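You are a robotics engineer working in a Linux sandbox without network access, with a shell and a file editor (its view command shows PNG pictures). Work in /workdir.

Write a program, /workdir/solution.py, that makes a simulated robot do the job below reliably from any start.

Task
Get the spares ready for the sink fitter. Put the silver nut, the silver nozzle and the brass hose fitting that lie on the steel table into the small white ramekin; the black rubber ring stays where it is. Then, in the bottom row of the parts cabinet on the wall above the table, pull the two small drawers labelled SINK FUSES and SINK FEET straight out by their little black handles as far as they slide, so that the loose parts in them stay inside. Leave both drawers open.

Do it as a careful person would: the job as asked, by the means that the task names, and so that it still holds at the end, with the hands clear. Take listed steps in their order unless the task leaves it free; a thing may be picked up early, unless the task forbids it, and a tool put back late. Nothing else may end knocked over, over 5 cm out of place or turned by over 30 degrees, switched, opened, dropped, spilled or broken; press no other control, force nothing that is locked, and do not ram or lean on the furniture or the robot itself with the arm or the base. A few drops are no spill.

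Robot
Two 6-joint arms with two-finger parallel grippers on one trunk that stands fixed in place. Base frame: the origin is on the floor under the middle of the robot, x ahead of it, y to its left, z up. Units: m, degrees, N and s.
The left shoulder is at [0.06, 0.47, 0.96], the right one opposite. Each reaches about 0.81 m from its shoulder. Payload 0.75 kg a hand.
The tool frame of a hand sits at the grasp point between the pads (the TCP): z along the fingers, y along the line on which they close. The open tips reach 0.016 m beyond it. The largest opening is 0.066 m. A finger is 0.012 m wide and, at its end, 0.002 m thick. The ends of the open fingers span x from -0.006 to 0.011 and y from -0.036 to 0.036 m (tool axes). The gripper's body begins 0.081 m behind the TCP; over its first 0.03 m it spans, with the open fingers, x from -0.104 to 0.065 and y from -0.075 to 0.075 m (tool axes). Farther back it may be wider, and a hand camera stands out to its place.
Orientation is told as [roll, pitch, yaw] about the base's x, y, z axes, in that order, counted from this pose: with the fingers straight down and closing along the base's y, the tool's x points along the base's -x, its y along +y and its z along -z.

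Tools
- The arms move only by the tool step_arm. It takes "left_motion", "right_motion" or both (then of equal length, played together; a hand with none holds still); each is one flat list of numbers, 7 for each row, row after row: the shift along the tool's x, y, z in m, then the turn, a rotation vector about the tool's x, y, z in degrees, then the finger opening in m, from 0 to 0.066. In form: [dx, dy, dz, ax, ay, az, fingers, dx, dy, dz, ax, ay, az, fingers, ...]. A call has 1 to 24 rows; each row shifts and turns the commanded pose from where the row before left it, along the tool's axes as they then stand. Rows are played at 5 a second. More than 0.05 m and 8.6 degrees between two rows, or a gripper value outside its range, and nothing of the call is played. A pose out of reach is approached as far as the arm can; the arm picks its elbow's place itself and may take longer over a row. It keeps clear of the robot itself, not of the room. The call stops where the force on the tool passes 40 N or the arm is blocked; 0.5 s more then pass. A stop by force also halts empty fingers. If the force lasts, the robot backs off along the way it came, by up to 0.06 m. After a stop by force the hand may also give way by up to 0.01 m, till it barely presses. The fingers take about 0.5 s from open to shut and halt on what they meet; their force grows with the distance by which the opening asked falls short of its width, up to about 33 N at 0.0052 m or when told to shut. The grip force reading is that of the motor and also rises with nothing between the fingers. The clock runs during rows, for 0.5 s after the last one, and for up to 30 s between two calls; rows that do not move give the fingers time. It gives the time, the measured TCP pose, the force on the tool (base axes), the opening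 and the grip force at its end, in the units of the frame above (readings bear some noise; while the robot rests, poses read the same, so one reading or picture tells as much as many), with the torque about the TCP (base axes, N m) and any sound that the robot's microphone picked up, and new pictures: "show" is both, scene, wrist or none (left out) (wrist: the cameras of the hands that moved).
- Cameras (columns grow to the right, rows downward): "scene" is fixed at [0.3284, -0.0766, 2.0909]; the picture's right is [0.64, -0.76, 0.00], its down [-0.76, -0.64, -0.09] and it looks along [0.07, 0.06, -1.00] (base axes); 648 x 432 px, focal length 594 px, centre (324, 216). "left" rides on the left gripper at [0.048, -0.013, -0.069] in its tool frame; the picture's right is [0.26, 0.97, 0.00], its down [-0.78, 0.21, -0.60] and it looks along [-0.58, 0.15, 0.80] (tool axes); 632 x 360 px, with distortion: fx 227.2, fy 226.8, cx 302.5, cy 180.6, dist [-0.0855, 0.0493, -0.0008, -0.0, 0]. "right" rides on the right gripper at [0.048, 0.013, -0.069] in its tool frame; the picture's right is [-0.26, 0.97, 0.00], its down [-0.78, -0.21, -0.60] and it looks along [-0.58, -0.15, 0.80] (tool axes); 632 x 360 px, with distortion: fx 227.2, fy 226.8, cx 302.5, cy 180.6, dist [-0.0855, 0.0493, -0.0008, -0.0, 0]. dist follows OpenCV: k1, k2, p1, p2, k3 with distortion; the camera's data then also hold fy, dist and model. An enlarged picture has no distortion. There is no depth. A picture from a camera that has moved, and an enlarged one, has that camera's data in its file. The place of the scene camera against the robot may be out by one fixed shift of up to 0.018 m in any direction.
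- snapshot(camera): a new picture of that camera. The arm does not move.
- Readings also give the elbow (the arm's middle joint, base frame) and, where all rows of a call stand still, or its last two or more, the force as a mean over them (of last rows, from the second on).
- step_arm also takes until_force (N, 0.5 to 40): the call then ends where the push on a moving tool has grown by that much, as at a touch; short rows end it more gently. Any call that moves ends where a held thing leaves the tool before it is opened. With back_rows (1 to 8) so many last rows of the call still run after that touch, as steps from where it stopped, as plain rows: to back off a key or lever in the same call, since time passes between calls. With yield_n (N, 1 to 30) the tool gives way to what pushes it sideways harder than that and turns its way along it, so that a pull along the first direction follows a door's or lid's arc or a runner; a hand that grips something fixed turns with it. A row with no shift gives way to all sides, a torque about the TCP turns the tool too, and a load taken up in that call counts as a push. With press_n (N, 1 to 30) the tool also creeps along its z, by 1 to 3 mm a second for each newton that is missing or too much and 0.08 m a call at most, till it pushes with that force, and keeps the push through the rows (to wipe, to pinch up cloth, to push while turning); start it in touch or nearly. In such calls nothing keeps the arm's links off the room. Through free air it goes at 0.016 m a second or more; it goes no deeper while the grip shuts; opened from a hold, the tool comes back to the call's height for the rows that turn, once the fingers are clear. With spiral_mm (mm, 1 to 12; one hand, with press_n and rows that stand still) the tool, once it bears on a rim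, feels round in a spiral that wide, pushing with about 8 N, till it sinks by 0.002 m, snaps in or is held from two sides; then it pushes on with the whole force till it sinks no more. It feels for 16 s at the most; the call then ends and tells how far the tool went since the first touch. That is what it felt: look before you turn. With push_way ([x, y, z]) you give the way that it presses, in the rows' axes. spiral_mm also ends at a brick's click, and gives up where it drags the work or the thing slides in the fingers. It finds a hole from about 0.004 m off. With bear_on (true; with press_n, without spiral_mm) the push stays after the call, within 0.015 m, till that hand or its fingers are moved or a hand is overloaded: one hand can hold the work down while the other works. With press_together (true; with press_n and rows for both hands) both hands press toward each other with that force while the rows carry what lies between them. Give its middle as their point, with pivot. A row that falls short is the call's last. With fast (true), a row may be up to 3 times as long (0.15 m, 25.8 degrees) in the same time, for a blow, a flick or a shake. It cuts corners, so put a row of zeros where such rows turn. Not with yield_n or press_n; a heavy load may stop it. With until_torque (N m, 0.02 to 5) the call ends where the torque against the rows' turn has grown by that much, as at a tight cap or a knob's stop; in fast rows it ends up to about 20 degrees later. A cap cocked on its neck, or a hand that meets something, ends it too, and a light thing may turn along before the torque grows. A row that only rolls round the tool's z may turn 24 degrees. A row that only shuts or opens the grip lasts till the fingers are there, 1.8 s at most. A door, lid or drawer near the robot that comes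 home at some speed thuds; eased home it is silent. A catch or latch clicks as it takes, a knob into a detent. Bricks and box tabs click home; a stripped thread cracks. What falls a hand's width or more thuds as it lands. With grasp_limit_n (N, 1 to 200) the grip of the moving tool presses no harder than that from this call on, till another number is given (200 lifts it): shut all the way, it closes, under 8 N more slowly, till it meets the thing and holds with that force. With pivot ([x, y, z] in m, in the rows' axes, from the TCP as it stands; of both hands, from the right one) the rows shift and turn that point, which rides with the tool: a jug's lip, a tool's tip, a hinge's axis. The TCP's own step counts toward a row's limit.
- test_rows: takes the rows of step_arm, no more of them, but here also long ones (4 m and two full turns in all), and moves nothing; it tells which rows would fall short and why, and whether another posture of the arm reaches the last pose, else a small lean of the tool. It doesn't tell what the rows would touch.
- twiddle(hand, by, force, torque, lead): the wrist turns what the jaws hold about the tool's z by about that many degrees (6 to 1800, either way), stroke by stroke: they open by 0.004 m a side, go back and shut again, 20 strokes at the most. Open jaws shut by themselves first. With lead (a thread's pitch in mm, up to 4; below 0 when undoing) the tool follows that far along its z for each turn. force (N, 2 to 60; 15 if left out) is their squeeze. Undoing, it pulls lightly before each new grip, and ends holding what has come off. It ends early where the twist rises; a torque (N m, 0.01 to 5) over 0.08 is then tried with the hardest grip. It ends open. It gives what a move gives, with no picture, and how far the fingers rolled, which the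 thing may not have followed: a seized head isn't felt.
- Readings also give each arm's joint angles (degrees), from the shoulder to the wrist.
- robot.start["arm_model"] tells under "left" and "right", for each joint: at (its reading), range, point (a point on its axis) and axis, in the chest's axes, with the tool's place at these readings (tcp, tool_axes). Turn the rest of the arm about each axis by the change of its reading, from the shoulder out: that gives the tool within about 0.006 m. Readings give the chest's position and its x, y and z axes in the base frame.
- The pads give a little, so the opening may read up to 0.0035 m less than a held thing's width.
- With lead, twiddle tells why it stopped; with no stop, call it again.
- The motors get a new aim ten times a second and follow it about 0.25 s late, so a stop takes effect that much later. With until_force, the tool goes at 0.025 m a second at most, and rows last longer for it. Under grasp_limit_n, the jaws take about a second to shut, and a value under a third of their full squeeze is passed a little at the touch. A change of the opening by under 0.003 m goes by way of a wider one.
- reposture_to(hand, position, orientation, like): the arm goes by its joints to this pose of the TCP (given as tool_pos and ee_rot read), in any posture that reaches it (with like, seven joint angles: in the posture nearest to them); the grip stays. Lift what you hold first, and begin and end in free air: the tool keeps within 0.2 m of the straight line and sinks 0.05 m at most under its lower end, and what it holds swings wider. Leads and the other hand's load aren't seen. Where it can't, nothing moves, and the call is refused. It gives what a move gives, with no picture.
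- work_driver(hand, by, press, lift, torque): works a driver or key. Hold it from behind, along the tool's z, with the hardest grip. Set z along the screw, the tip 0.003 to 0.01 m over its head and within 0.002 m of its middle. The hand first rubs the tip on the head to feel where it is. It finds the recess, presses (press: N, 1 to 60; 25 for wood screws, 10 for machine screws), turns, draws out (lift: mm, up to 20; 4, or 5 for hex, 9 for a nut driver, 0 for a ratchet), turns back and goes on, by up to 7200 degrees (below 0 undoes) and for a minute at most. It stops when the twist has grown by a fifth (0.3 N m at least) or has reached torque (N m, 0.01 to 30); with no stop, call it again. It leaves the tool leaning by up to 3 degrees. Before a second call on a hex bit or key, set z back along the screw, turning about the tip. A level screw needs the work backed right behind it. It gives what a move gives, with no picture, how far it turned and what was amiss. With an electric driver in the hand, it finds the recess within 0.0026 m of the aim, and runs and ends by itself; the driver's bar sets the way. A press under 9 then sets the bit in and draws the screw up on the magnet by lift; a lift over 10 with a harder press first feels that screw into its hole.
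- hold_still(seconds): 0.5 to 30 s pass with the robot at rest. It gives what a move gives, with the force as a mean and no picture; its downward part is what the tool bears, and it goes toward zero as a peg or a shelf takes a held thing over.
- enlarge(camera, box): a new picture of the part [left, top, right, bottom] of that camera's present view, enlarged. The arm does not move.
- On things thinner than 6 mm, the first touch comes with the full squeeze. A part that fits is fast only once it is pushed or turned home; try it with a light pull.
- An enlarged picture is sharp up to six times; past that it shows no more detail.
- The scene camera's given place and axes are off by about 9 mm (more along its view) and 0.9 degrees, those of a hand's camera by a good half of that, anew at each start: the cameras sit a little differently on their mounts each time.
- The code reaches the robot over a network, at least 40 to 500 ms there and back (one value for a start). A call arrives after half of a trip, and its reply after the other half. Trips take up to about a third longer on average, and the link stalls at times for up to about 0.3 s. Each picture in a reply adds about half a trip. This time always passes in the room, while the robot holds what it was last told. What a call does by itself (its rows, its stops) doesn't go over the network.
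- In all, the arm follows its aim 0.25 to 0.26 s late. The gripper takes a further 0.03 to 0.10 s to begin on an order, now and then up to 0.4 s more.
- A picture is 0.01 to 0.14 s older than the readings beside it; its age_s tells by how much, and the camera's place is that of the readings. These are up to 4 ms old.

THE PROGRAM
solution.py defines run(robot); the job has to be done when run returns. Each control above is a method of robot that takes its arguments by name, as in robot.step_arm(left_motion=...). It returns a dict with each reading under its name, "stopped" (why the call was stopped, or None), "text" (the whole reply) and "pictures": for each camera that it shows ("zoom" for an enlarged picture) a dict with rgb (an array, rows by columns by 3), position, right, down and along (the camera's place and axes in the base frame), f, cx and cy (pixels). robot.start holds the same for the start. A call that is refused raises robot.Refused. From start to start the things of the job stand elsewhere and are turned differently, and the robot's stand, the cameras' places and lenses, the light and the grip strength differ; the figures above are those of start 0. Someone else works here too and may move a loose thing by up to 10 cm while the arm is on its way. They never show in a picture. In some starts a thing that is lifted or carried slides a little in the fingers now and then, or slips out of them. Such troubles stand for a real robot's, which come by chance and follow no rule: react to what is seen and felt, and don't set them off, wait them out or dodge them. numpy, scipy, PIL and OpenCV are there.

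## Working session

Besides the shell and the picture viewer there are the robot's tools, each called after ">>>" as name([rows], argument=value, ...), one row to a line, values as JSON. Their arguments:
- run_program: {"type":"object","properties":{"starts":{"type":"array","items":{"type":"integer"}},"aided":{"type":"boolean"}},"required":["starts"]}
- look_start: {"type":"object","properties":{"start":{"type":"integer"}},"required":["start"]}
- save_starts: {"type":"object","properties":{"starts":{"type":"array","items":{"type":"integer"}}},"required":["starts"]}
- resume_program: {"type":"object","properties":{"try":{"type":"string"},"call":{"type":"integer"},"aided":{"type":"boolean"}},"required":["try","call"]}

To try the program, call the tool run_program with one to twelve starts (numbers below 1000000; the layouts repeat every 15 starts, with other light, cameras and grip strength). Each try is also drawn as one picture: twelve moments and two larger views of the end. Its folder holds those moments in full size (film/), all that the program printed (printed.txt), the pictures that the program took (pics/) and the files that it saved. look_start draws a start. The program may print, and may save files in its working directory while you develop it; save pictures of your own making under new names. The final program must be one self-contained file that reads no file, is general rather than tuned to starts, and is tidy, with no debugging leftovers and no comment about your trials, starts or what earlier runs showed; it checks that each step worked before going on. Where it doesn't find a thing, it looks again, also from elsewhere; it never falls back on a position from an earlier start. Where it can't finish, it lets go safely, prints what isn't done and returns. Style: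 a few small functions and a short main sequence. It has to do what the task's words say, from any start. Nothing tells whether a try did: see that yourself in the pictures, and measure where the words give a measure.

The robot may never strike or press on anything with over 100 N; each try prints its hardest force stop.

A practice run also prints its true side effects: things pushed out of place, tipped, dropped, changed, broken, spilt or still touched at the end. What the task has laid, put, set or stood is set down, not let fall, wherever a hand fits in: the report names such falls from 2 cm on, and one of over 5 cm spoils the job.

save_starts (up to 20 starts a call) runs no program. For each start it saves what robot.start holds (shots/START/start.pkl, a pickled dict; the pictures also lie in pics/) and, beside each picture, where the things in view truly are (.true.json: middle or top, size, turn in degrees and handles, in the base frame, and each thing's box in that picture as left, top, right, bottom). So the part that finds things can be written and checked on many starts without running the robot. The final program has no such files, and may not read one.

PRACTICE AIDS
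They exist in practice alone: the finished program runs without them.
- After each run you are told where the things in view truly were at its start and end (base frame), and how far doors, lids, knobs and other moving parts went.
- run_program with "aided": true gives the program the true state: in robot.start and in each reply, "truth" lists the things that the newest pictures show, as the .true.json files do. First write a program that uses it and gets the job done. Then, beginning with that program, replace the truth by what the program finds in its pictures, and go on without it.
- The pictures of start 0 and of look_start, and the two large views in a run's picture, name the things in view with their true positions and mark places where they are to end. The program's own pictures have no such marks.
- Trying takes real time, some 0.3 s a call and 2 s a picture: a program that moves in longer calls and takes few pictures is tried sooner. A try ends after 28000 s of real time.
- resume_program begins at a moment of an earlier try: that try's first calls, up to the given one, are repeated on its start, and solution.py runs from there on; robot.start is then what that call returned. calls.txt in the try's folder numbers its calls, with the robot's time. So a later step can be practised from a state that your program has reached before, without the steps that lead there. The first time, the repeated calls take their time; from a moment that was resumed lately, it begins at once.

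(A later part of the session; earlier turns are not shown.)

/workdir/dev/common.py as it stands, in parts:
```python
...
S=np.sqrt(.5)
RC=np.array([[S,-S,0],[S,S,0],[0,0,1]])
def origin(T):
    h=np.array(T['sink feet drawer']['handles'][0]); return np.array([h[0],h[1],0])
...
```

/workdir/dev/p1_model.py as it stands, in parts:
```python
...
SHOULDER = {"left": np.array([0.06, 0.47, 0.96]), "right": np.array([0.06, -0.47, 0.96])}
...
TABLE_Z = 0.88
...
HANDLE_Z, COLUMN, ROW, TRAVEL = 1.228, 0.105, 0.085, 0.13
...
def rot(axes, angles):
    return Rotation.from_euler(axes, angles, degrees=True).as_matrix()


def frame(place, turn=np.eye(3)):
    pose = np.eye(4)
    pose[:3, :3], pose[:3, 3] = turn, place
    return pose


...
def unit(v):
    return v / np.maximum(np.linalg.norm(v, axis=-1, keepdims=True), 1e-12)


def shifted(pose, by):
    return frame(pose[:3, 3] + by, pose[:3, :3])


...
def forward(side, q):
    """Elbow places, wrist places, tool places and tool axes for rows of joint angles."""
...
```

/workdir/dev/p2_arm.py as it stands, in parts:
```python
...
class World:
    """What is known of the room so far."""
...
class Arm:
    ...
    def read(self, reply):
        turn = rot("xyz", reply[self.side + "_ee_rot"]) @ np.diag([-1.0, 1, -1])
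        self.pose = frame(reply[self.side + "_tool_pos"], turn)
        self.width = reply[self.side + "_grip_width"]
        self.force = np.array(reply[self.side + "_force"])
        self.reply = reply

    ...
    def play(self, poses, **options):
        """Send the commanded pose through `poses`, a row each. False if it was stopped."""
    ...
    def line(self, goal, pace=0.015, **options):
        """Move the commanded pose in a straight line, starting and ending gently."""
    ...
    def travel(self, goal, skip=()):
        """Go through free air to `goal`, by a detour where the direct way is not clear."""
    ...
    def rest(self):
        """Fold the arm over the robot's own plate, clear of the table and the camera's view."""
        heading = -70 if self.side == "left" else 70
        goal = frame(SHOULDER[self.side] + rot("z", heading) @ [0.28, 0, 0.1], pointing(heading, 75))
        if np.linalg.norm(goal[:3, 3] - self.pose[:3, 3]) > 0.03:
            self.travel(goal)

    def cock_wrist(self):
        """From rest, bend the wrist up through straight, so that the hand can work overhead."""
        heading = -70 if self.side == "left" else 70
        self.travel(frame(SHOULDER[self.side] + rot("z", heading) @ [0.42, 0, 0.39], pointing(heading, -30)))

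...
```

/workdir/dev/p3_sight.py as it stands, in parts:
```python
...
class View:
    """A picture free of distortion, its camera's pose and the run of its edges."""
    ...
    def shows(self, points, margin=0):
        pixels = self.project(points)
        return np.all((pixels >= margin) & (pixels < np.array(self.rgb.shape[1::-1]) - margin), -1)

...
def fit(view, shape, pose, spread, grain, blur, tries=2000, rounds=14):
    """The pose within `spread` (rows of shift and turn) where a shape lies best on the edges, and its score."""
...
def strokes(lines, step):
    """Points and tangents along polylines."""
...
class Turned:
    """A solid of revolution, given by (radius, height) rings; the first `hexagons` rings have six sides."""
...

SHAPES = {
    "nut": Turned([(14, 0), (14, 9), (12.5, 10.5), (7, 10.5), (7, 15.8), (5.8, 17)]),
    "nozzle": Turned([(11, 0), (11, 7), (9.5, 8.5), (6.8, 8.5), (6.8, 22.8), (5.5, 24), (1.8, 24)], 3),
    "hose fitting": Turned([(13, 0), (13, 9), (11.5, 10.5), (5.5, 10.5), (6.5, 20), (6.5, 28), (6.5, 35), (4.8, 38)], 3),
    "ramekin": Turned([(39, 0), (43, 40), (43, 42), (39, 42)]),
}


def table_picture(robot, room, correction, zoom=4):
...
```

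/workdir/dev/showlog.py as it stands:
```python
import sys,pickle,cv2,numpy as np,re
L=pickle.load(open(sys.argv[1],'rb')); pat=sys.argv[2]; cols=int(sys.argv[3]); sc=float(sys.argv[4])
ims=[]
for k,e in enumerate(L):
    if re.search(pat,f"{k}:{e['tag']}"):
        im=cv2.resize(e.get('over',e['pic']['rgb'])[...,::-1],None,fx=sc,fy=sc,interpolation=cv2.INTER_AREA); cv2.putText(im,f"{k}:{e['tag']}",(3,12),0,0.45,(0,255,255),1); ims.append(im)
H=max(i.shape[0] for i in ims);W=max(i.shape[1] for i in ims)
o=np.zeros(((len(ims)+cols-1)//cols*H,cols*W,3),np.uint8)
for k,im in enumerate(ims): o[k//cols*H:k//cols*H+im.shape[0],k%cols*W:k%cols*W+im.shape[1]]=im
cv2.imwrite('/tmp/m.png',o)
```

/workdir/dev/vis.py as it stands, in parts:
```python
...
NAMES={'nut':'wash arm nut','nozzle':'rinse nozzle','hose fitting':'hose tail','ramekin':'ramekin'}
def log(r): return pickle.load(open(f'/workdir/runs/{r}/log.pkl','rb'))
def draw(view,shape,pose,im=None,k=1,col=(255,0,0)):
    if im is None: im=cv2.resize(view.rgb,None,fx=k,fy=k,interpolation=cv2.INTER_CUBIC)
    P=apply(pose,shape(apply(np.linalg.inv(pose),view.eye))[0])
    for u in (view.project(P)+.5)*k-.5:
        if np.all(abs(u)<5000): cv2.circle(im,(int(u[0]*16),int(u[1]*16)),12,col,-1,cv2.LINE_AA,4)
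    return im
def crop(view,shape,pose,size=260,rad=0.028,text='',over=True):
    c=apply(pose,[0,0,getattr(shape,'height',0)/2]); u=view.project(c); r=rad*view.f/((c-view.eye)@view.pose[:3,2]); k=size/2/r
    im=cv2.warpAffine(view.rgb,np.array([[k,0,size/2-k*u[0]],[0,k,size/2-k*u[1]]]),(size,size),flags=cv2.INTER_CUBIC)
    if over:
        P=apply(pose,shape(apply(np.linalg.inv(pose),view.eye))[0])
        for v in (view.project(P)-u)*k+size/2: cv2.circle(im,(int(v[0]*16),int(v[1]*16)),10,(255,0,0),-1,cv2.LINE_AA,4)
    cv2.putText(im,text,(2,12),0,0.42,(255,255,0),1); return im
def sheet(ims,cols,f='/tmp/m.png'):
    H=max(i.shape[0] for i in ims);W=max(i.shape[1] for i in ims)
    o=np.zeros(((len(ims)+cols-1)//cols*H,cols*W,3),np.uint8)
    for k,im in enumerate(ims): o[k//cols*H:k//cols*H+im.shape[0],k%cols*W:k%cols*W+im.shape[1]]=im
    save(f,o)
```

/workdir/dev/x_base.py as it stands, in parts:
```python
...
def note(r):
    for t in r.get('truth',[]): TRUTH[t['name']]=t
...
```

```bash
cd /workdir; ls runs/007_start30; sed -n 45,62p runs/007_start30/calls.txt | cut -c1-260; echo; sed -n 36,48p runs/007_start21/calls.txt | cut -c1-260
```

```text
calls.txt
film
film.png
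log.pkl
pics
printed.txt
solution.py
45 63.3 s step_arm
46 63.4 s enlarge
47 65.3 s step_arm
48 70.7 s step_arm
49 71.4 s step_arm
50 74.2 s step_arm
51 79.5 s step_arm
52 82.5 s step_arm
53 86.5 s step_arm
54 88.2 s step_arm
55 89.3 s step_arm
56 90.1 s step_arm
57 90.8 s step_arm
58 91.6 s step_arm
59 91.6 s enlarge
60 93.0 s step_arm
61 93.9 s step_arm
62 95.0 s step_arm

36 45.6 s step_arm
37 46.5 s step_arm
38 46.7 s enlarge
39 47.0 s enlarge
40 48.6 s step_arm
41 49.7 s step_arm
42 49.9 s enlarge
43 51.9 s step_arm
44 57.5 s step_arm
45 58.6 s step_arm
46 62.3 s step_arm
47 67.8 s step_arm
48 69.1 s step_arm
```

```bash
cd /workdir
python dev/showlog.py runs/007_start21/log.pkl 'hover|near|front|fing' 4 0.62
```

```text
(no output)
```

View /tmp/m.png

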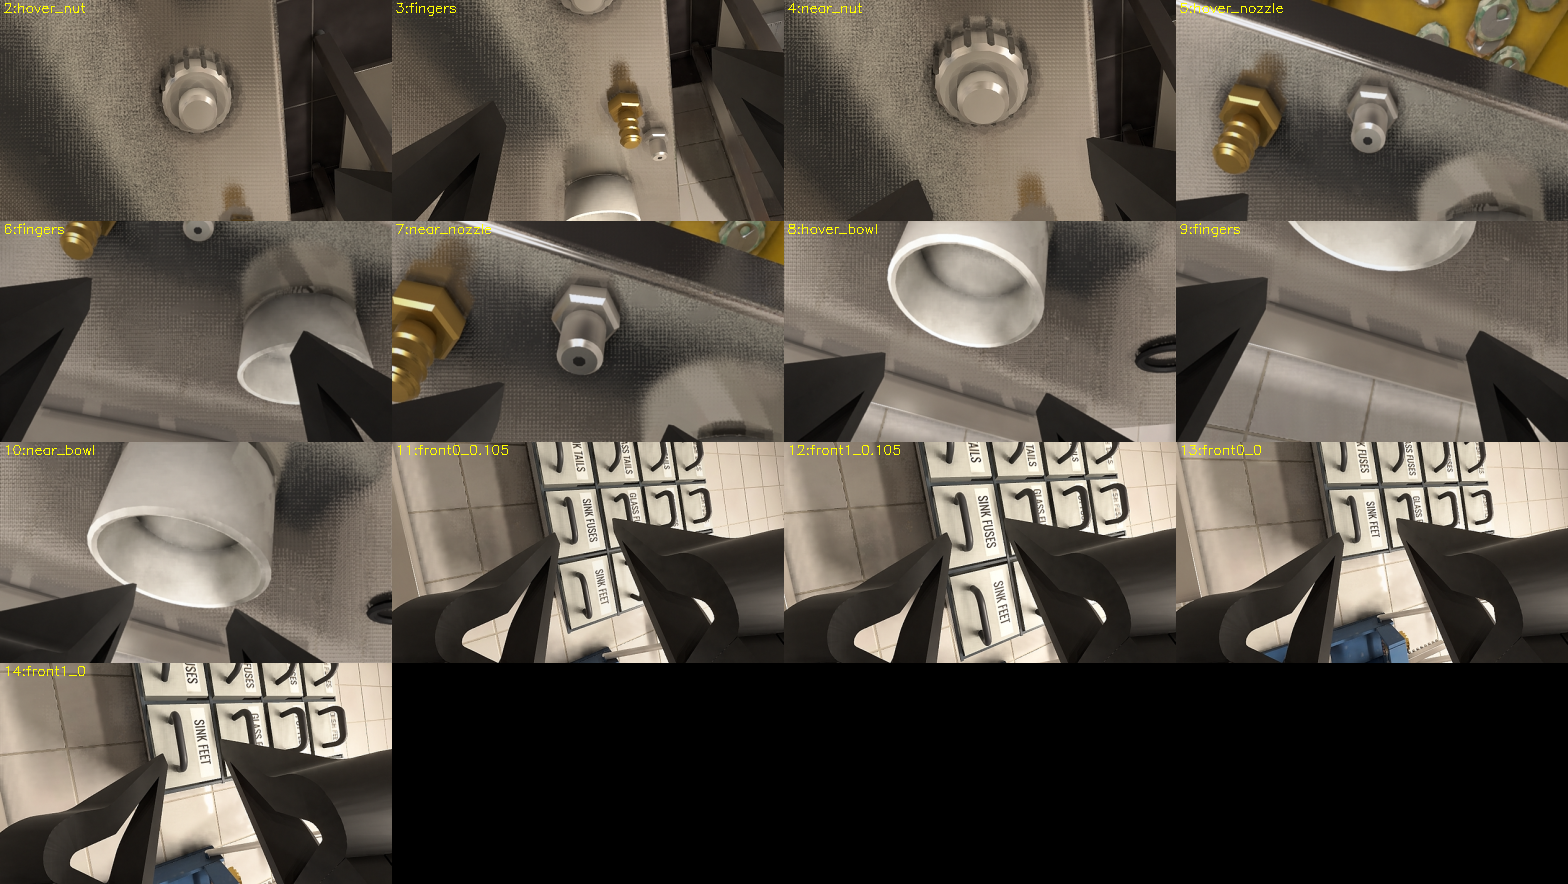

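```bash
cd /workdir/dev; cat > x_flip.py <<'E'
def trace(*a): pass
def job(robot):
    note(robot.start)
    h=TRUTH['sink feet drawer']['handles'][0]
    world=World(room=frame([h[0],h[1],0],rot('z',45)))
    arms={s:Arm(robot,s,world) for s in SHOULDER}
    for a in arms.values(): a.rest()
    arm=arms['right']
    def P(q): return frame(*(p[0] for p in forward('right',np.radians(q))[2:]))
    def show(tag): print(tag,arm.reply['right_joint angles'],np.round((arm.aim-arm.pose)[:3,3]*1000),arm.reply['stopped'],'|',arm.reply['text'][:arm.reply['text'].find('time')][:300])
    arm.travel(P([70,-10,102,0,25,0])); show('before')
    for off in (0,1,2,4):
        rows=[]; a=P([70,-10,102,0,25,0])
        for k in np.linspace(25,-25,11)[1:]:
            b=P([70,-10,102,0,k,0])@frame([0,0,0],rot('x',off*(25-k)/25 if k>0 else off)); st=np.linalg.inv(a)@b; a=b
            rows+=[*st[:3,3],*Rotation.from_matrix(st[:3,:3]).as_rotvec(degrees=True),0.066]
        print('test',off,robot.test_rows(right_motion=[float(v) for v in rows])['text'][:400])
    for like in ([70,-21,0,113,0,-32,0],):
        G=P([70,-10,102,0,-32,0])
        try:
            r=robot.reposture_to(hand='right',position=[float(v) for v in G[:3,3]],orientation=[float(v) for v in Rotation.from_matrix(G[:3,:3]@np.diag([-1.,1,-1])).as_euler('xyz',degrees=True)],like=like)
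            arm.read(r); arm.aim=G; show('reposture')
            arm.play([arm.aim]*2); show('still')
            arm.line(shifted(arm.aim,[0,0,-0.03])); show('down')
            G=P([70,-10,102,0,40,0])
            r=robot.reposture_to(hand='right',position=[float(v) for v in G[:3,3]],orientation=[float(v) for v in Rotation.from_matrix(G[:3,:3]@np.diag([-1.,1,-1])).as_euler('xyz',degrees=True)],like=[70,-21,0,113,0,40,0])
            arm.read(r); arm.aim=G; show('back')
        except robot.Refused as e: print('refused',e)
    arm.cock_wrist(); show('cock')
E
cat p1_model.py p3_sight.py p2_arm.py x_base.py x_flip.py > ../solution.py
```

```text
(no output)
```

>>> run_program(starts=[30], aided=true)

```text
start 30: the program ran to its end; ended at 21 s after 12 calls; force stops 0; side effects: none; picture: runs/008_start30/film.png
truly, at the start (base frame, m): wash arm nut middle [0.391, -0.103, 0.888], turned 12.0 degrees; ramekin middle [0.607, 0.069, 0.901], turned 56.0 degrees; rinse nozzle middle [0.543, 0.163, 0.892], turned 50.0 degrees; hose tail middle [0.52, -0.115, 0.899], turned 121.0 degrees; sink fuses drawer middle [0.618, -0.148, 1.223], slid to -0.0 (shut 0.0, open 0.13); sink feet drawer middle [0.544, -0.222, 1.223], slid to -0.0 (shut 0.0, open 0.13); measuring jug middle [0.408, 0.691, 0.945], turned 45.0 degrees; sponge middle [0.53, 0.629, 0.896]; can crusher ram middle [0.349, -0.448, 1.201], slid to 0.0 (shut 0.0, open 0.112)
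truly, at the end (base frame, m): wash arm nut middle [0.391, -0.103, 0.888], turned 12.0 degrees; ramekin middle [0.607, 0.069, 0.901], turned 56.0 degrees; rinse nozzle middle [0.543, 0.163, 0.892], turned 50.0 degrees; hose tail middle [0.52, -0.115, 0.899], turned 121.0 degrees; sink fuses drawer middle [0.618, -0.148, 1.223], slid to -0.0 (shut 0.0, open 0.13); sink feet drawer middle [0.544, -0.222, 1.223], slid to -0.0 (shut 0.0, open 0.13); glass feet drawer middle [0.544, -0.222, 1.308], slid to 0.0 (shut 0.0, open 0.13); pot feet drawer middle [0.544, -0.222, 1.393], slid to -0.0 (shut 0.0, open 0.13); dish feet drawer middle [0.544, -0.222, 1.478], slid to 0.0 (shut 0.0, open 0.13); glass fuses drawer middle [0.618, -0.148, 1.308], slid to -0.0 (shut 0.0, open 0.13); pot fuses drawer middle [0.618, -0.148, 1.393], slid to -0.0 (shut 0.0, open 0.13); can crusher lever middle [0.342, -0.441, 1.469], turned to 0.0 degrees (shut 0.0, open 100.0); can crusher ram middle [0.349, -0.448, 1.201], slid to 0.0 (shut 0.0, open 0.112); dish fuses drawer middle [0.618, -0.148, 1.478], slid to 0.0 (shut 0.0, open 0.13)
truly, parts that move: sink fuses drawer slides from 0 (shut) to 130 (open) mm: -0 at the start, -0 to -0 on the way, -0 at the end; sink feet drawer slides from 0 (shut) to 130 (open) mm: -0 at the start, -0 to -0 on the way, -0 at the end; can crusher ram slides from 0 (shut) to 112 (open) mm: 0 at the start, 0 to 0 on the way, 0 at the end; glass feet drawer slides from 0 (shut) to 130 (open) mm: 0 at the start, 0 to 0 on the way, 0 at the end; pot feet drawer slides from 0 (shut) to 130 (open) mm: -0 at the start, -0 to -0 on the way, -0 at the end; glass fuses drawer slides from 0 (shut) to 130 (open) mm: -0 at the start, -0 to -0 on the way, -0 at the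 end; dish feet drawer slides from 0 (shut) to 130 (open) mm: 0 at the start, 0 to 0 on the way, 0 at the end; can crusher lever turns from 0 (shut) to 100 (open) degrees: 0 at the start, 0 to 0 on the way, 0 at the end
before [70.7, -21.4, 0.0, 113.8, -2.4, 25.6, 1.9] [2. 2. 6.] None | 
test 0 every row is in reach
test 1 right hand would fall short: row 5, 6, 7, 8, 9, 10 (row 5: the arm can't take that pose from this posture; short by 0.005 m and 2.0 degrees; another posture of the arm reaches the last pose)
test 2 every row is in reach
test 4 every row is in reach
reposture [70.2, -21.3, 0.0, 113.8, 0.5, -31.5, -0.4] [ 0. -1.  6.] None | 
still [70.1, -21.3, 0.0, 113.8, -0.1, -31.6, -0.2] [ 0. -1.  5.] None | 
down [69.9, -20.8, 0.0, 118.6, -0.6, -37.4, 0.7] [ 1. -1.  1.] None | 
back [70.1, -20.7, 0.0, 114.0, -0.9, 39.9, 0.8] [-1.  1. 10.] None | 
cock [70.3, -20.7, 0.0, 114.0, 0.9, -31.0, -0.9] [-1. -6. 12.] None |
```

```bash
cd /workdir/dev
cat > t_dims.py <<'E'
import sys; sys.path.insert(0,'/workdir/dev')
from vis import *
name=sys.argv[1]
def mk(d):
    if name=='nut': return Turned([(d[0],0),(d[0],d[1]),(d[2],d[3]),(d[4],d[3]),(d[4],d[5]),(d[6],17)])
    if name=='nozzle': return Turned([(d[0],0),(d[0],d[1]),(d[2],d[3]),(d[4],d[3]),(d[4],d[5]),(d[6],24),(d[7],24)],3)
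    if name=='hose fitting': return Turned([(d[0],0),(d[0],d[1]),(d[2],d[3]),(d[4],d[3]),(d[5],d[6]),(d[5],d[7]),(d[5],d[8]),(d[9],d[10]),(d[11],38)],3)
    return Turned([(d[0],0),(43.5,d[1]),(d[2],42),(d[3],42)])
d=np.array({'nut':[14,9,12.5,10.5,7,15.8,5.8],'nozzle':[10.5,7,9.3,8.5,6.6,22.8,5.3,1.7],'hose fitting':[12.5,8,11,9.5,5.5,6.5,18,25,32,6,36.5,4.6],'ramekin':[39,40.5,42.5,39.5]}[name],float)
data=[]
for r in ('006_start20','004_start8','007_start21','007_start30','007_start34'):
  for e in log(r):
    if re.match(r'(hoverz?|near|at)_'+{'hose fitting':'hose','ramekin':'bowl'}.get(name,name),e['tag']) and 'dist' not in e['pic']:
        data.append([View(e['pic']),np.r_[e['truth'][NAMES[name]]['centre'][:2],TABLE_Z],None,r[4:]+e['tag']])
G=0.0006 if name=='ramekin' else 0.0003
def spread(v,p,side,deep,tilt,yaw):
    ray=unit(p-v.eye); a=unit(np.cross(ray,[0,0,1])); b=np.cross(ray,a); S=np.zeros((6,6))
    S[:3,:3]=[a*side,b*side,ray*deep]; S[3:,3:]=np.diag(np.radians([tilt,tilt,yaw])); return S
def locate(v,sh,p):
    res=[]
    for y in (range(0,60,15) if sh.hexagons else [0]):
        s,pose=fit(v,sh,frame(p,rot('z',y)),spread(v,p,.03,.03,6,8*bool(sh.hexagons)),G,4*G,60000)
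        res.append(fit(v,sh,pose,spread(v,pose[:3,3],.003,.012,5,8*bool(sh.hexagons)),G,2*G,4000,20))
    return max(res,key=lambda r:r[0])
for it in range(4):
    sh=mk(d)
    for e in data: s,e[2]=locate(e[0],sh,e[1])
    def score(d):
        sh=mk(d); tot=[]
        for v,p,pose,_ in data: tot.append(fit(v,sh,pose,spread(v,pose[:3,3],.0006,.003,1.5,0),G,G/2,300,5)[0])
        return np.mean(tot)
    best=score(d)
    for k in range(len(d)):
        for st in (1,-1,.4,-.4,.2,-.2) if it<2 else (.4,-.4,.15,-.15):
            d2=d.copy(); d2[k]+=st; s=score(d2)
            if s>best: best,d=s,d2
    print(name,it,round(best,3),d.round(2).tolist(),flush=True)
ims=[]; sh=mk(d)
for v,p,pose,tag in data:
    s,pose=locate(v,sh,p); print(tag,round(s,2),np.round((pose[:3,3]-p)*1000,1),np.degrees(pose[:2,2]).round(1))
    ims.append(crop(v,sh,pose,text=tag+' %.2f'%s,size=260,rad=0.07 if name=='ramekin' else .026))
sheet(ims,6,f'/tmp/{name[:3]}.png')
E
export OMP_NUM_THREADS=1 OPENBLAS_NUM_THREADS=1; (python t_dims.py nut; python t_dims.py "hose fitting") > /tmp/o1 2>&1 & (python t_dims.py nozzle;  python t_dims.py ramekin) > /tmp/o2 2>&1; wait; cat /tmp/o1 /tmp/o2; python -c "
import cv2,numpy as np
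cv2.imwrite('/tmp/m.png',np.vstack([cv2.imread(f'/tmp/{n}.png')[:520 if n=='hos' else 260] for n in ('nut','noz','hos','ram')]))"
```

```text
nut 0 0.473 [13.6, 8.8, 12.5, 10.5, 7.2, 15.8, 6.0]
nut 1 0.521 [13.6, 8.6, 12.5, 10.3, 7.2, 15.6, 6.0]
nut 2 0.53 [13.6, 8.35, 12.5, 10.05, 7.35, 15.6, 6.0]
nut 3 0.543 [13.75, 8.1, 12.5, 9.8, 7.35, 15.45, 6.0]
start20hover_nut 0.54 [ 12.8 -16.4  -1.8] [-5.5  7.8]
start20near_nut 0.53 [ 7.7 -9.6 -4.6] [-5.7  7.5]
start8hover_nut 0.57 [-5.8 -7.1  0.1] [ 0.5 -2.6]
start8hoverz_nut 0.61 [-6.2 -7.3  0.4] [ 0.8 -2.2]
start8near_nut 0.54 [-4.1 -8.4 -3. ] [ 1.3 -1.9]
start8at_nut 0.43 [-3.  -8.2 -4.3] [ 1.7 -1.6]
start21hover_nut 0.53 [-7.9 -4.8  7.2] [1.3 0.6]
start21near_nut 0.53 [-6.9 -3.9  4.5] [1.9 0.5]
start30hover_nut 0.56 [-9.7 -0.7 15. ] [-0.4 -3.1]
start30near_nut 0.57 [-9.  -1.8 12.1] [-0.7 -3. ]
start34hover_nut 0.55 [ -4.  -10.2   9.9] [-2.2  1.8]
start34near_nut 0.56 [-4.2 -9.1  7.6] [-1.7  2.3]
hose fitting 0 0.525 [12.7, 8.0, 10.8, 10.5, 6.1, 7.1, 19.4, 26.6, 33.6, 6.0, 35.9, 4.6]
hose fitting 1 0.581 [12.5, 9.2, 10.8, 10.7, 6.1, 7.1, 19.6, 27.2, 34.4, 6.2, 35.5, 4.6]
hose fitting 2 0.588 [12.5, 9.35, 10.8, 10.85, 6.1, 7.1, 19.75, 27.2, 34.4, 6.2, 35.65, 4.75]
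hose fitting 3 0.588 [12.5, 9.35, 10.8, 10.85, 6.1, 7.1, 19.75, 27.2, 34.4, 6.2, 35.65, 4.75]
start20hover_hose 0.46 [ 16.4 -17.5  -7.9] [-6.3  7.3]
start20near_hose 0.53 [ 11.7 -10.   -7.9] [-7.1  6.4]
start8hover_hose 0.53 [-3.9 -6.  -1. ] [-0.1 -1.8]
start8hoverz_hose 0.61 [-4.2 -6.  -0.3] [-0.2 -2.2]
start8near_hose 0.6 [-1.8 -6.3 -2.5] [-0.7 -2.1]
start8at_hose 0.57 [-1.1 -6.1 -2.4] [-1.2 -2.6]
start30hover_hose 0.69 [-10.1   6.8  10.9] [-3.5 -2.5]
start30near_hose 0.71 [-10.    5.    8.4] [-3.7 -2.5]
nozzle 0 0.559 [10.7, 6.6, 9.3, 8.7, 6.8, 22.4, 5.3, 1.7]
nozzle 1 0.575 [10.7, 6.6, 9.5, 8.5, 6.8, 22.4, 5.3, 1.7]
nozzle 2 0.577 [10.7, 6.45, 9.35, 8.5, 6.8, 22.4, 5.3, 1.7]
nozzle 3 0.579 [10.7, 6.45, 9.35, 8.5, 6.8, 22.4, 5.3, 1.7]
start20hover_nozzle 0.53 [-8.9  5.3  3.3] [-1.7  0.6]
start20near_nozzle 0.49 [-8.1  3.3  1. ] [-1.5  0.6]
start8hover_nozzle 0.53 [-1.9 -6.4 -4.2] [ 2.2 -0.4]
start8hoverz_nozzle 0.61 [-2.  -6.3 -3.7] [ 1.6 -0.9]
start8near_nozzle 0.51 [-0.5 -6.6 -4.1] [ 2.  -1.9]
start8at_nozzle 0.51 [ 0.2 -7.  -4.7] [ 2.9 -0.6]
start21hover_nozzle 0.59 [-0.5  1.3  4.8] [-2.5  0.3]
start21near_nozzle 0.66 [-0.8 -0.   4.1] [-2.6  0.4]
start30hover_nozzle 0.61 [-3.4  3.9  2.7] [1.  1.3]
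start30near_nozzle 0.68 [-2.3  4.7  2.5] [1.  1.2]
start34hover_nozzle 0.61 [-11.2   1.8  11.4] [-2.6 -1.8]
start34near_nozzle 0.62 [-12.1   0.   10.4] [-2.7 -1.8]
ramekin 0 0.712 [40.0, 41.7, 43.7, 39.3]
ramekin 1 0.723 [40.2, 41.9, 43.5, 39.1]
ramekin 2 0.724 [40.05, 42.05, 43.5, 39.1]
ramekin 3 0.725 [40.05, 42.05, 43.5, 39.1]
start21hover_bowl 0.75 [ 3.1 -3.3 -2.2] [-1.  -1.3]
start21near_bowl 0.69 [ 2.4 -4.4 -0.8] [-1.1 -1. ]
start30hover_bowl 0.68 [ 0.6  2.9 -5.1] [2.9 0.5]
start30near_bowl 0.69 [ 1.9  3.4 -4.2] [2.6 0.6]
start34hover_bowl 0.81 [-5.2  3.3  4.1] [-1.1 -3. ]
start34near_bowl 0.74 [-6.4  0.7  5.2] [-1.2 -2.9]
```

View /tmp/m.png

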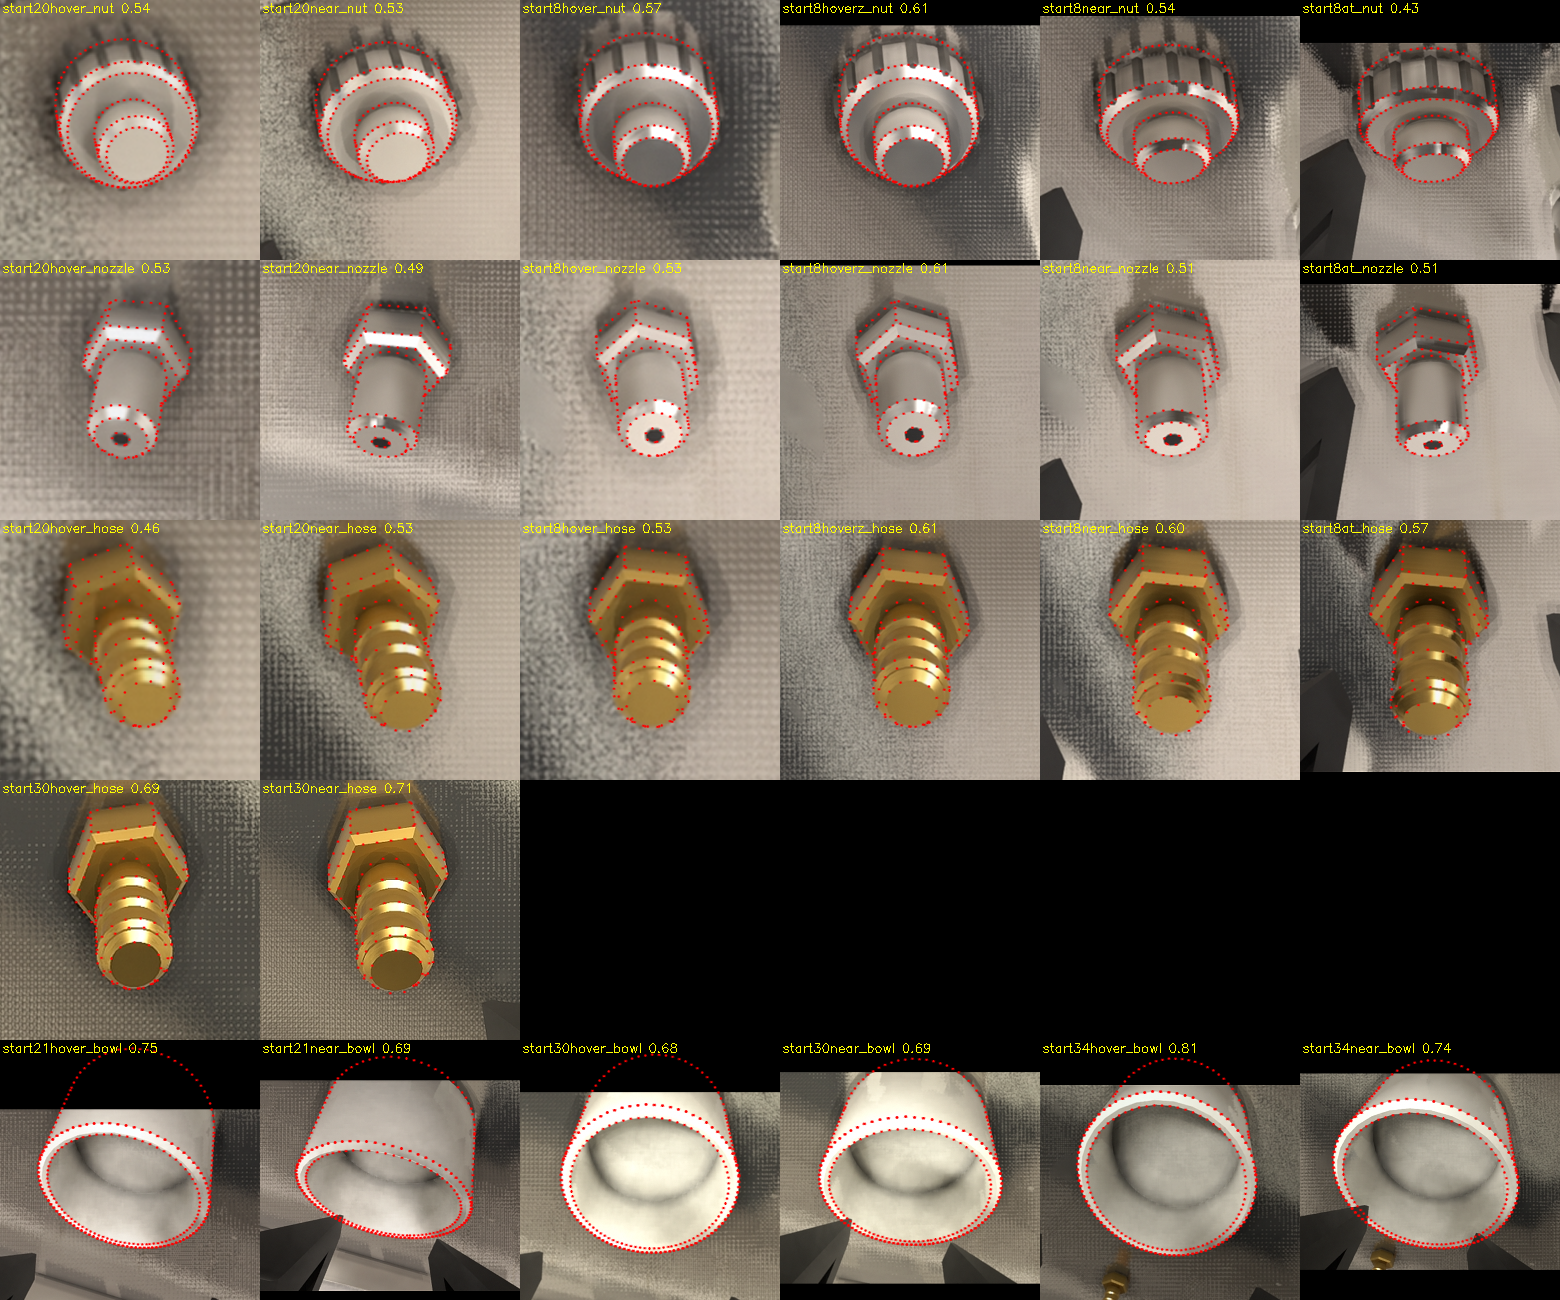

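```bash
cd /workdir/dev; python - <<'E'
s=open('p3_sight.py').read()
a=s.index('SHAPES = {'); b=s.index('}\n',a)+2
s=s[:a]+'''SHAPES = {
    "nut": Turned([(13.8, 0), (13.8, 8.1), (12.5, 9.8), (7.4, 9.8), (7.4, 15.5), (6, 17)]),
    "nozzle": Turned([(10.7, 0), (10.7, 6.5), (9.4, 8.5), (6.8, 8.5), (6.8, 22.4), (5.3, 24), (1.7, 24)], 3),
    "hose fitting": Turned([(12.5, 0), (12.5, 9.3), (10.8, 10.8), (6.1, 10.8), (7.1, 19.7), (7.1, 27.2),
                            (7.1, 34.4), (6.2, 35.7), (4.8, 38)], 3),
    "ramekin": Turned([(40, 0), (43.5, 42), (39.1, 42)]),
}
'''+s[b:]
open('p3_sight.py','w').write(s)
E
cat > t_fing.py <<'E'
import sys; sys.path.insert(0,'/workdir/dev')
from vis import *
def mk(d,w,B=0.014):
    xl,xu,t,sx,sy,su,si=d; xl,xu,t=xl/1000,xu/1000,t/1000
    L=[[(xl+sx*B,s*(w/2+t+sy*B),.016-B),(xl,s*(w/2+t),.016),(xl,s*w/2,.016),(xu,s*w/2,.016),(xu-su*B,s*(w/2+si*B),.016-B)] for s in (-1,1)]
    o=strokes(L,0.0006); return lambda eye:o
d=np.array([8,-4,2,.36,.47,.36,0]); steps=np.array([1,1,.6,.06,.06,.06,.04])
data=[]
for r in ('006_start20','004_start8','007_start21','007_start30','007_start34'):
  for e in log(r):
    if re.match(r'fingers$|near_bowl|front1',e['tag']) and 'dist' not in e['pic']:
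        v=View(e['pic'],np.linalg.inv(e['pose']))
        if v.shows(np.array([[0.002,s*e['width']/2,0.008] for s in (-1,1)]),5).all(): data.append([v,e['width'],None,r[4:]+e['tag']+e['cam']])
S=np.diag([.012]*3+[.0]*3)[:3]; G=0.0003
for it in range(4):
    for e in data:
        s,p=fit(e[0],mk(d,e[1]),np.eye(4),S,G,4*G,40000); s,e[2]=fit(e[0],mk(d,e[1]),p,S/5,G,G,2000)
    def score(d): return np.mean([fit(v,mk(d,w),p,S/10,G,G/2,300,6)[0] for v,w,p,_ in data])
    best=score(d)
    for k in range(1,len(d)):
        for st in (1,-1,.4,-.4) if it<2 else (.4,-.4,.15,-.15):
            d2=d.copy(); d2[k]+=st*steps[k]; s=score(d2)
            if s>best: best,d=s,d2
    print(it,round(best,3),d.round(2).tolist(),flush=True)
ims=[]
for v,w,p,tag in data:
    s,p=fit(v,mk(d,w),p,S/5,G,G,2000); print(tag,w,round(s,2),(p[:3,3]*1000).round(1))
    ims.append(cv2.resize(draw(v,mk(d,w),p),None,fx=.62,fy=.62,interpolation=cv2.INTER_AREA))
print(np.mean([e[2][:3,3] for e in data],0)*1000)
sheet(ims[:16],4)
E
python t_fing.py
```

```text
0 0.537 [8.0, -2.6, 1.16, 0.28, 0.39, 0.28, 0.06]
1 0.86 [8.0, -1.6, 1.16, 0.24, 0.36, 0.34, 0.07]
2 0.866 [8.0, -1.75, 1.49, 0.23, 0.37, 0.34, 0.08]
3 0.867 [8.0, -1.75, 1.49, 0.22, 0.38, 0.34, 0.08]
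start20fingersleft 0.066 0.81 [ 7.3 -2.1 -4.9]
start20fingersright 0.066 0.82 [-0.7 -5.3  2.2]
start21fingersright 0.0662 0.82 [-0.1  4.   0.2]
start21fingersleft 0.0661 0.98 [-1.7  1.2  0.6]
start21fingersleft 0.066 0.97 [-1.1  1.1  0.8]
start21near_bowlleft 0.0402 0.94 [-1.9  1.1  0.7]
start21front1_0.105right 0.0402 0.72 [ 2.6  2.8 -0.3]
start21front1_0right 0.0402 0.76 [2.7 3.1 0.1]
start30fingersright 0.066 0.94 [ 6.  -1.2 -5.7]
start30fingersleft 0.066 0.96 [-1.1  1.5 -2.2]
start30fingersright 0.0661 0.89 [ 5.4 -1.1 -5.3]
start30fingersleft 0.0658 0.97 [-1.   1.5 -2.1]
start30near_bowlleft 0.0398 0.89 [-0.6  1.  -2.2]
start30front1_0.105right 0.04 0.83 [ 5.1 -1.4 -5.1]
start30front1_0right 0.04 0.88 [ 4.7 -1.3 -5.3]
start34fingersright 0.066 0.81 [ 3.3 -1.  -4.5]
start34fingersleft 0.0659 0.95 [  4.   -5.8 -12.6]
start34fingersleft 0.0659 0.95 [  4.4  -6.3 -12.6]
start34near_bowlleft 0.0403 0.81 [  3.7  -6.1 -11.3]
start34front1_0.105right 0.04 0.75 [ 0.9 -0.5 -4.5]
start34front1_0right 0.04 0.77 [ 1.1 -0.7 -4.7]
[ 1.99953987 -0.73062309 -3.72717582]
```

View /tmp/m.png

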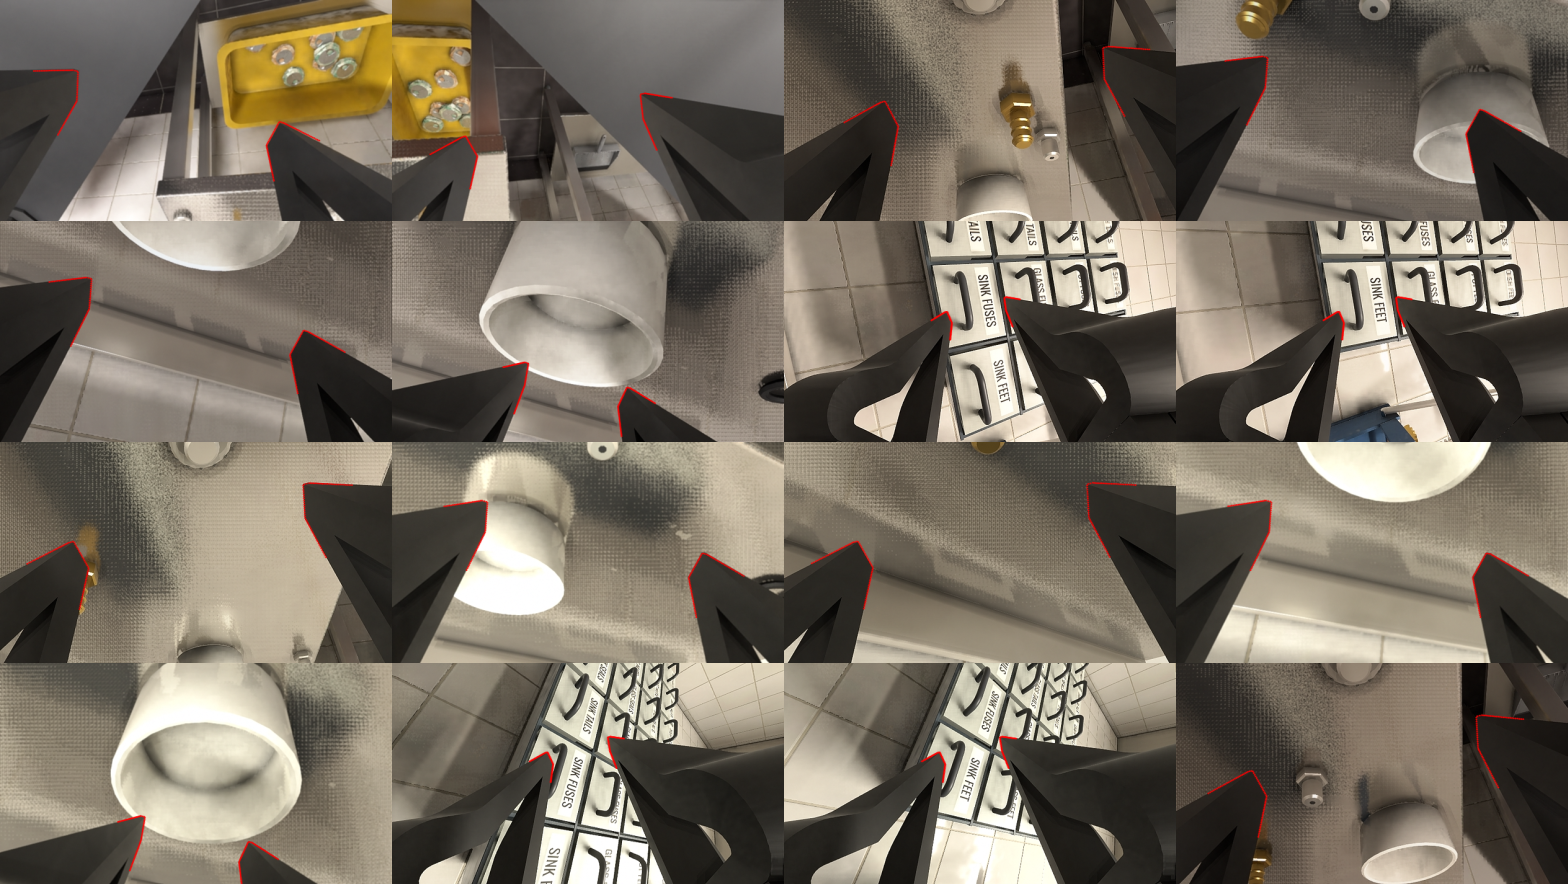

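```bash
cd /workdir/dev; cat > t_cab.py <<'E'
import sys; sys.path.insert(0,'/workdir/dev')
from vis import *
def mk(d,cells=((0,0),(1,0),(0,1),(1,1),(2,0)),step=0.003):
    half,cr,tr,fn,fw,zl,zh=d/1000
    def shape(eye):
        a=np.linspace(0,np.pi/2,6)
        right=np.r_[[[half,fn,0]],np.c_[half-cr+cr*np.cos(a),-cr+cr*np.sin(a),0*a]]
        mid=np.r_[right,right[::-1]*[-1,1,1]]
        lines=[]
        for i,j in cells:
            o=np.array([i*COLUMN,0,j*ROW]); P=mid+o
            side=unit(np.cross(unit(np.gradient(unit(np.diff(P,axis=0,prepend=P[:1]*2-P[1:2]))*0+P,axis=0)),eye-P))*tr
            lines+=[P+side,P-side,o+[[-fw,fn,zl],[fw,fn,zl],[fw,fn,zh],[-fw,fn,zh],[-fw,fn,zl]]]
        return strokes(lines,step)
    return shape
d=np.array([28,10,4,-26,48,-25,45.]); 
data=[]
for r in ('007_start21','007_start30','007_start34'):
  for e in log(r):
    if re.match(r'front',e['tag']):
        o=origin(e['truth']); data.append([View(e['pic']),frame(o+[0,0,HANDLE_Z],RC),None,r[4:]+e['tag']])
S=np.diag([.04]*3+[.16]*3); G=0.0006
for it in range(4):
    for e in data:
        s,p=fit(e[0],mk(d),e[1],S,G,0.004,100000,20); s,e[2]=fit(e[0],mk(d),p,S/4,G,.0015,4000,25)
    def score(d): return np.mean([fit(v,mk(d),p,S/30,G,G/2,300,6)[0] for v,w,p,_ in data])
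    best=score(d)
    for k in range(len(d)):
        for st in (3,-3,1.5,-1.5,.6,-.6) if it<2 else (1,-1,.4,-.4):
            d2=d.copy(); d2[k]+=st; s=score(d2)
            if s>best: best,d=s,d2
    print(it,round(best,3),d.round(2).tolist(),flush=True)
ims=[]
for v,w,p,tag in data:
    s,p=fit(v,mk(d),p,S/8,G,G,2000); print(tag,round(s,2),((p[:3,3]-w[:3,3])@RC*1000).round(1),Rotation.from_matrix(RC.T@p[:3,:3]).as_rotvec(degrees=True).round(1))
    ims.append(draw(v,mk(d),p,k=1.7)[:,280:800])
sheet([ims[k] for k in (0,1,3,5,7,9)],3)
E
python t_cab.py
```

```text
0 0.516 [28.0, 13.6, 4.0, -25.1, 47.4, -25.0, 50.1]
1 0.537 [28.0, 13.6, 4.0, -24.5, 47.4, -25.0, 50.7]
2 0.541 [28.0, 12.2, 4.0, -24.5, 47.4, -25.0, 51.1]
3 0.542 [28.0, 11.8, 4.0, -24.5, 47.4, -24.6, 51.1]
start21front0_0.105 0.6 [12.2  0.2  0.1] [-0.2 -0.3  2.1]
start21front1_0.105 0.54 [10.8 -0.1 -0. ] [-0.2 -0.2  2. ]
start21front0_0 0.46 [12.3  3.8 -0.5] [-0.3 -0.4  1.2]
start21front1_0 0.39 [10.9  3.5 -0. ] [-0.2 -0.3  1.5]
start30front0_0.105 0.64 [-15.7   1.4 -10.1] [ 1.1 -0.6 -2.5]
start30front1_0.105 0.58 [-14.2   1.5  -9.5] [ 1.2 -0.9 -2.6]
start30front0_0 0.62 [-16.5  -1.9  -8. ] [ 0.8 -0.5 -2.7]
start30front1_0 0.56 [-14.7  -1.3  -6.9] [ 0.9 -0.9 -2.8]
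start34front0_0.105 0.66 [ 1.2 10.8  8.6] [-4.6  1.8  0.6]
start34front1_0.105 0.48 [0.5 9.7 5.7] [-4.5  1.8  0.1]
start34front0_0 0.53 [ 2.2 11.8  6.2] [-4.5  1.7  0.6]
start34front1_0 0.45 [ 1.6 11.1  3. ] [-4.4  1.9  0.6]
```

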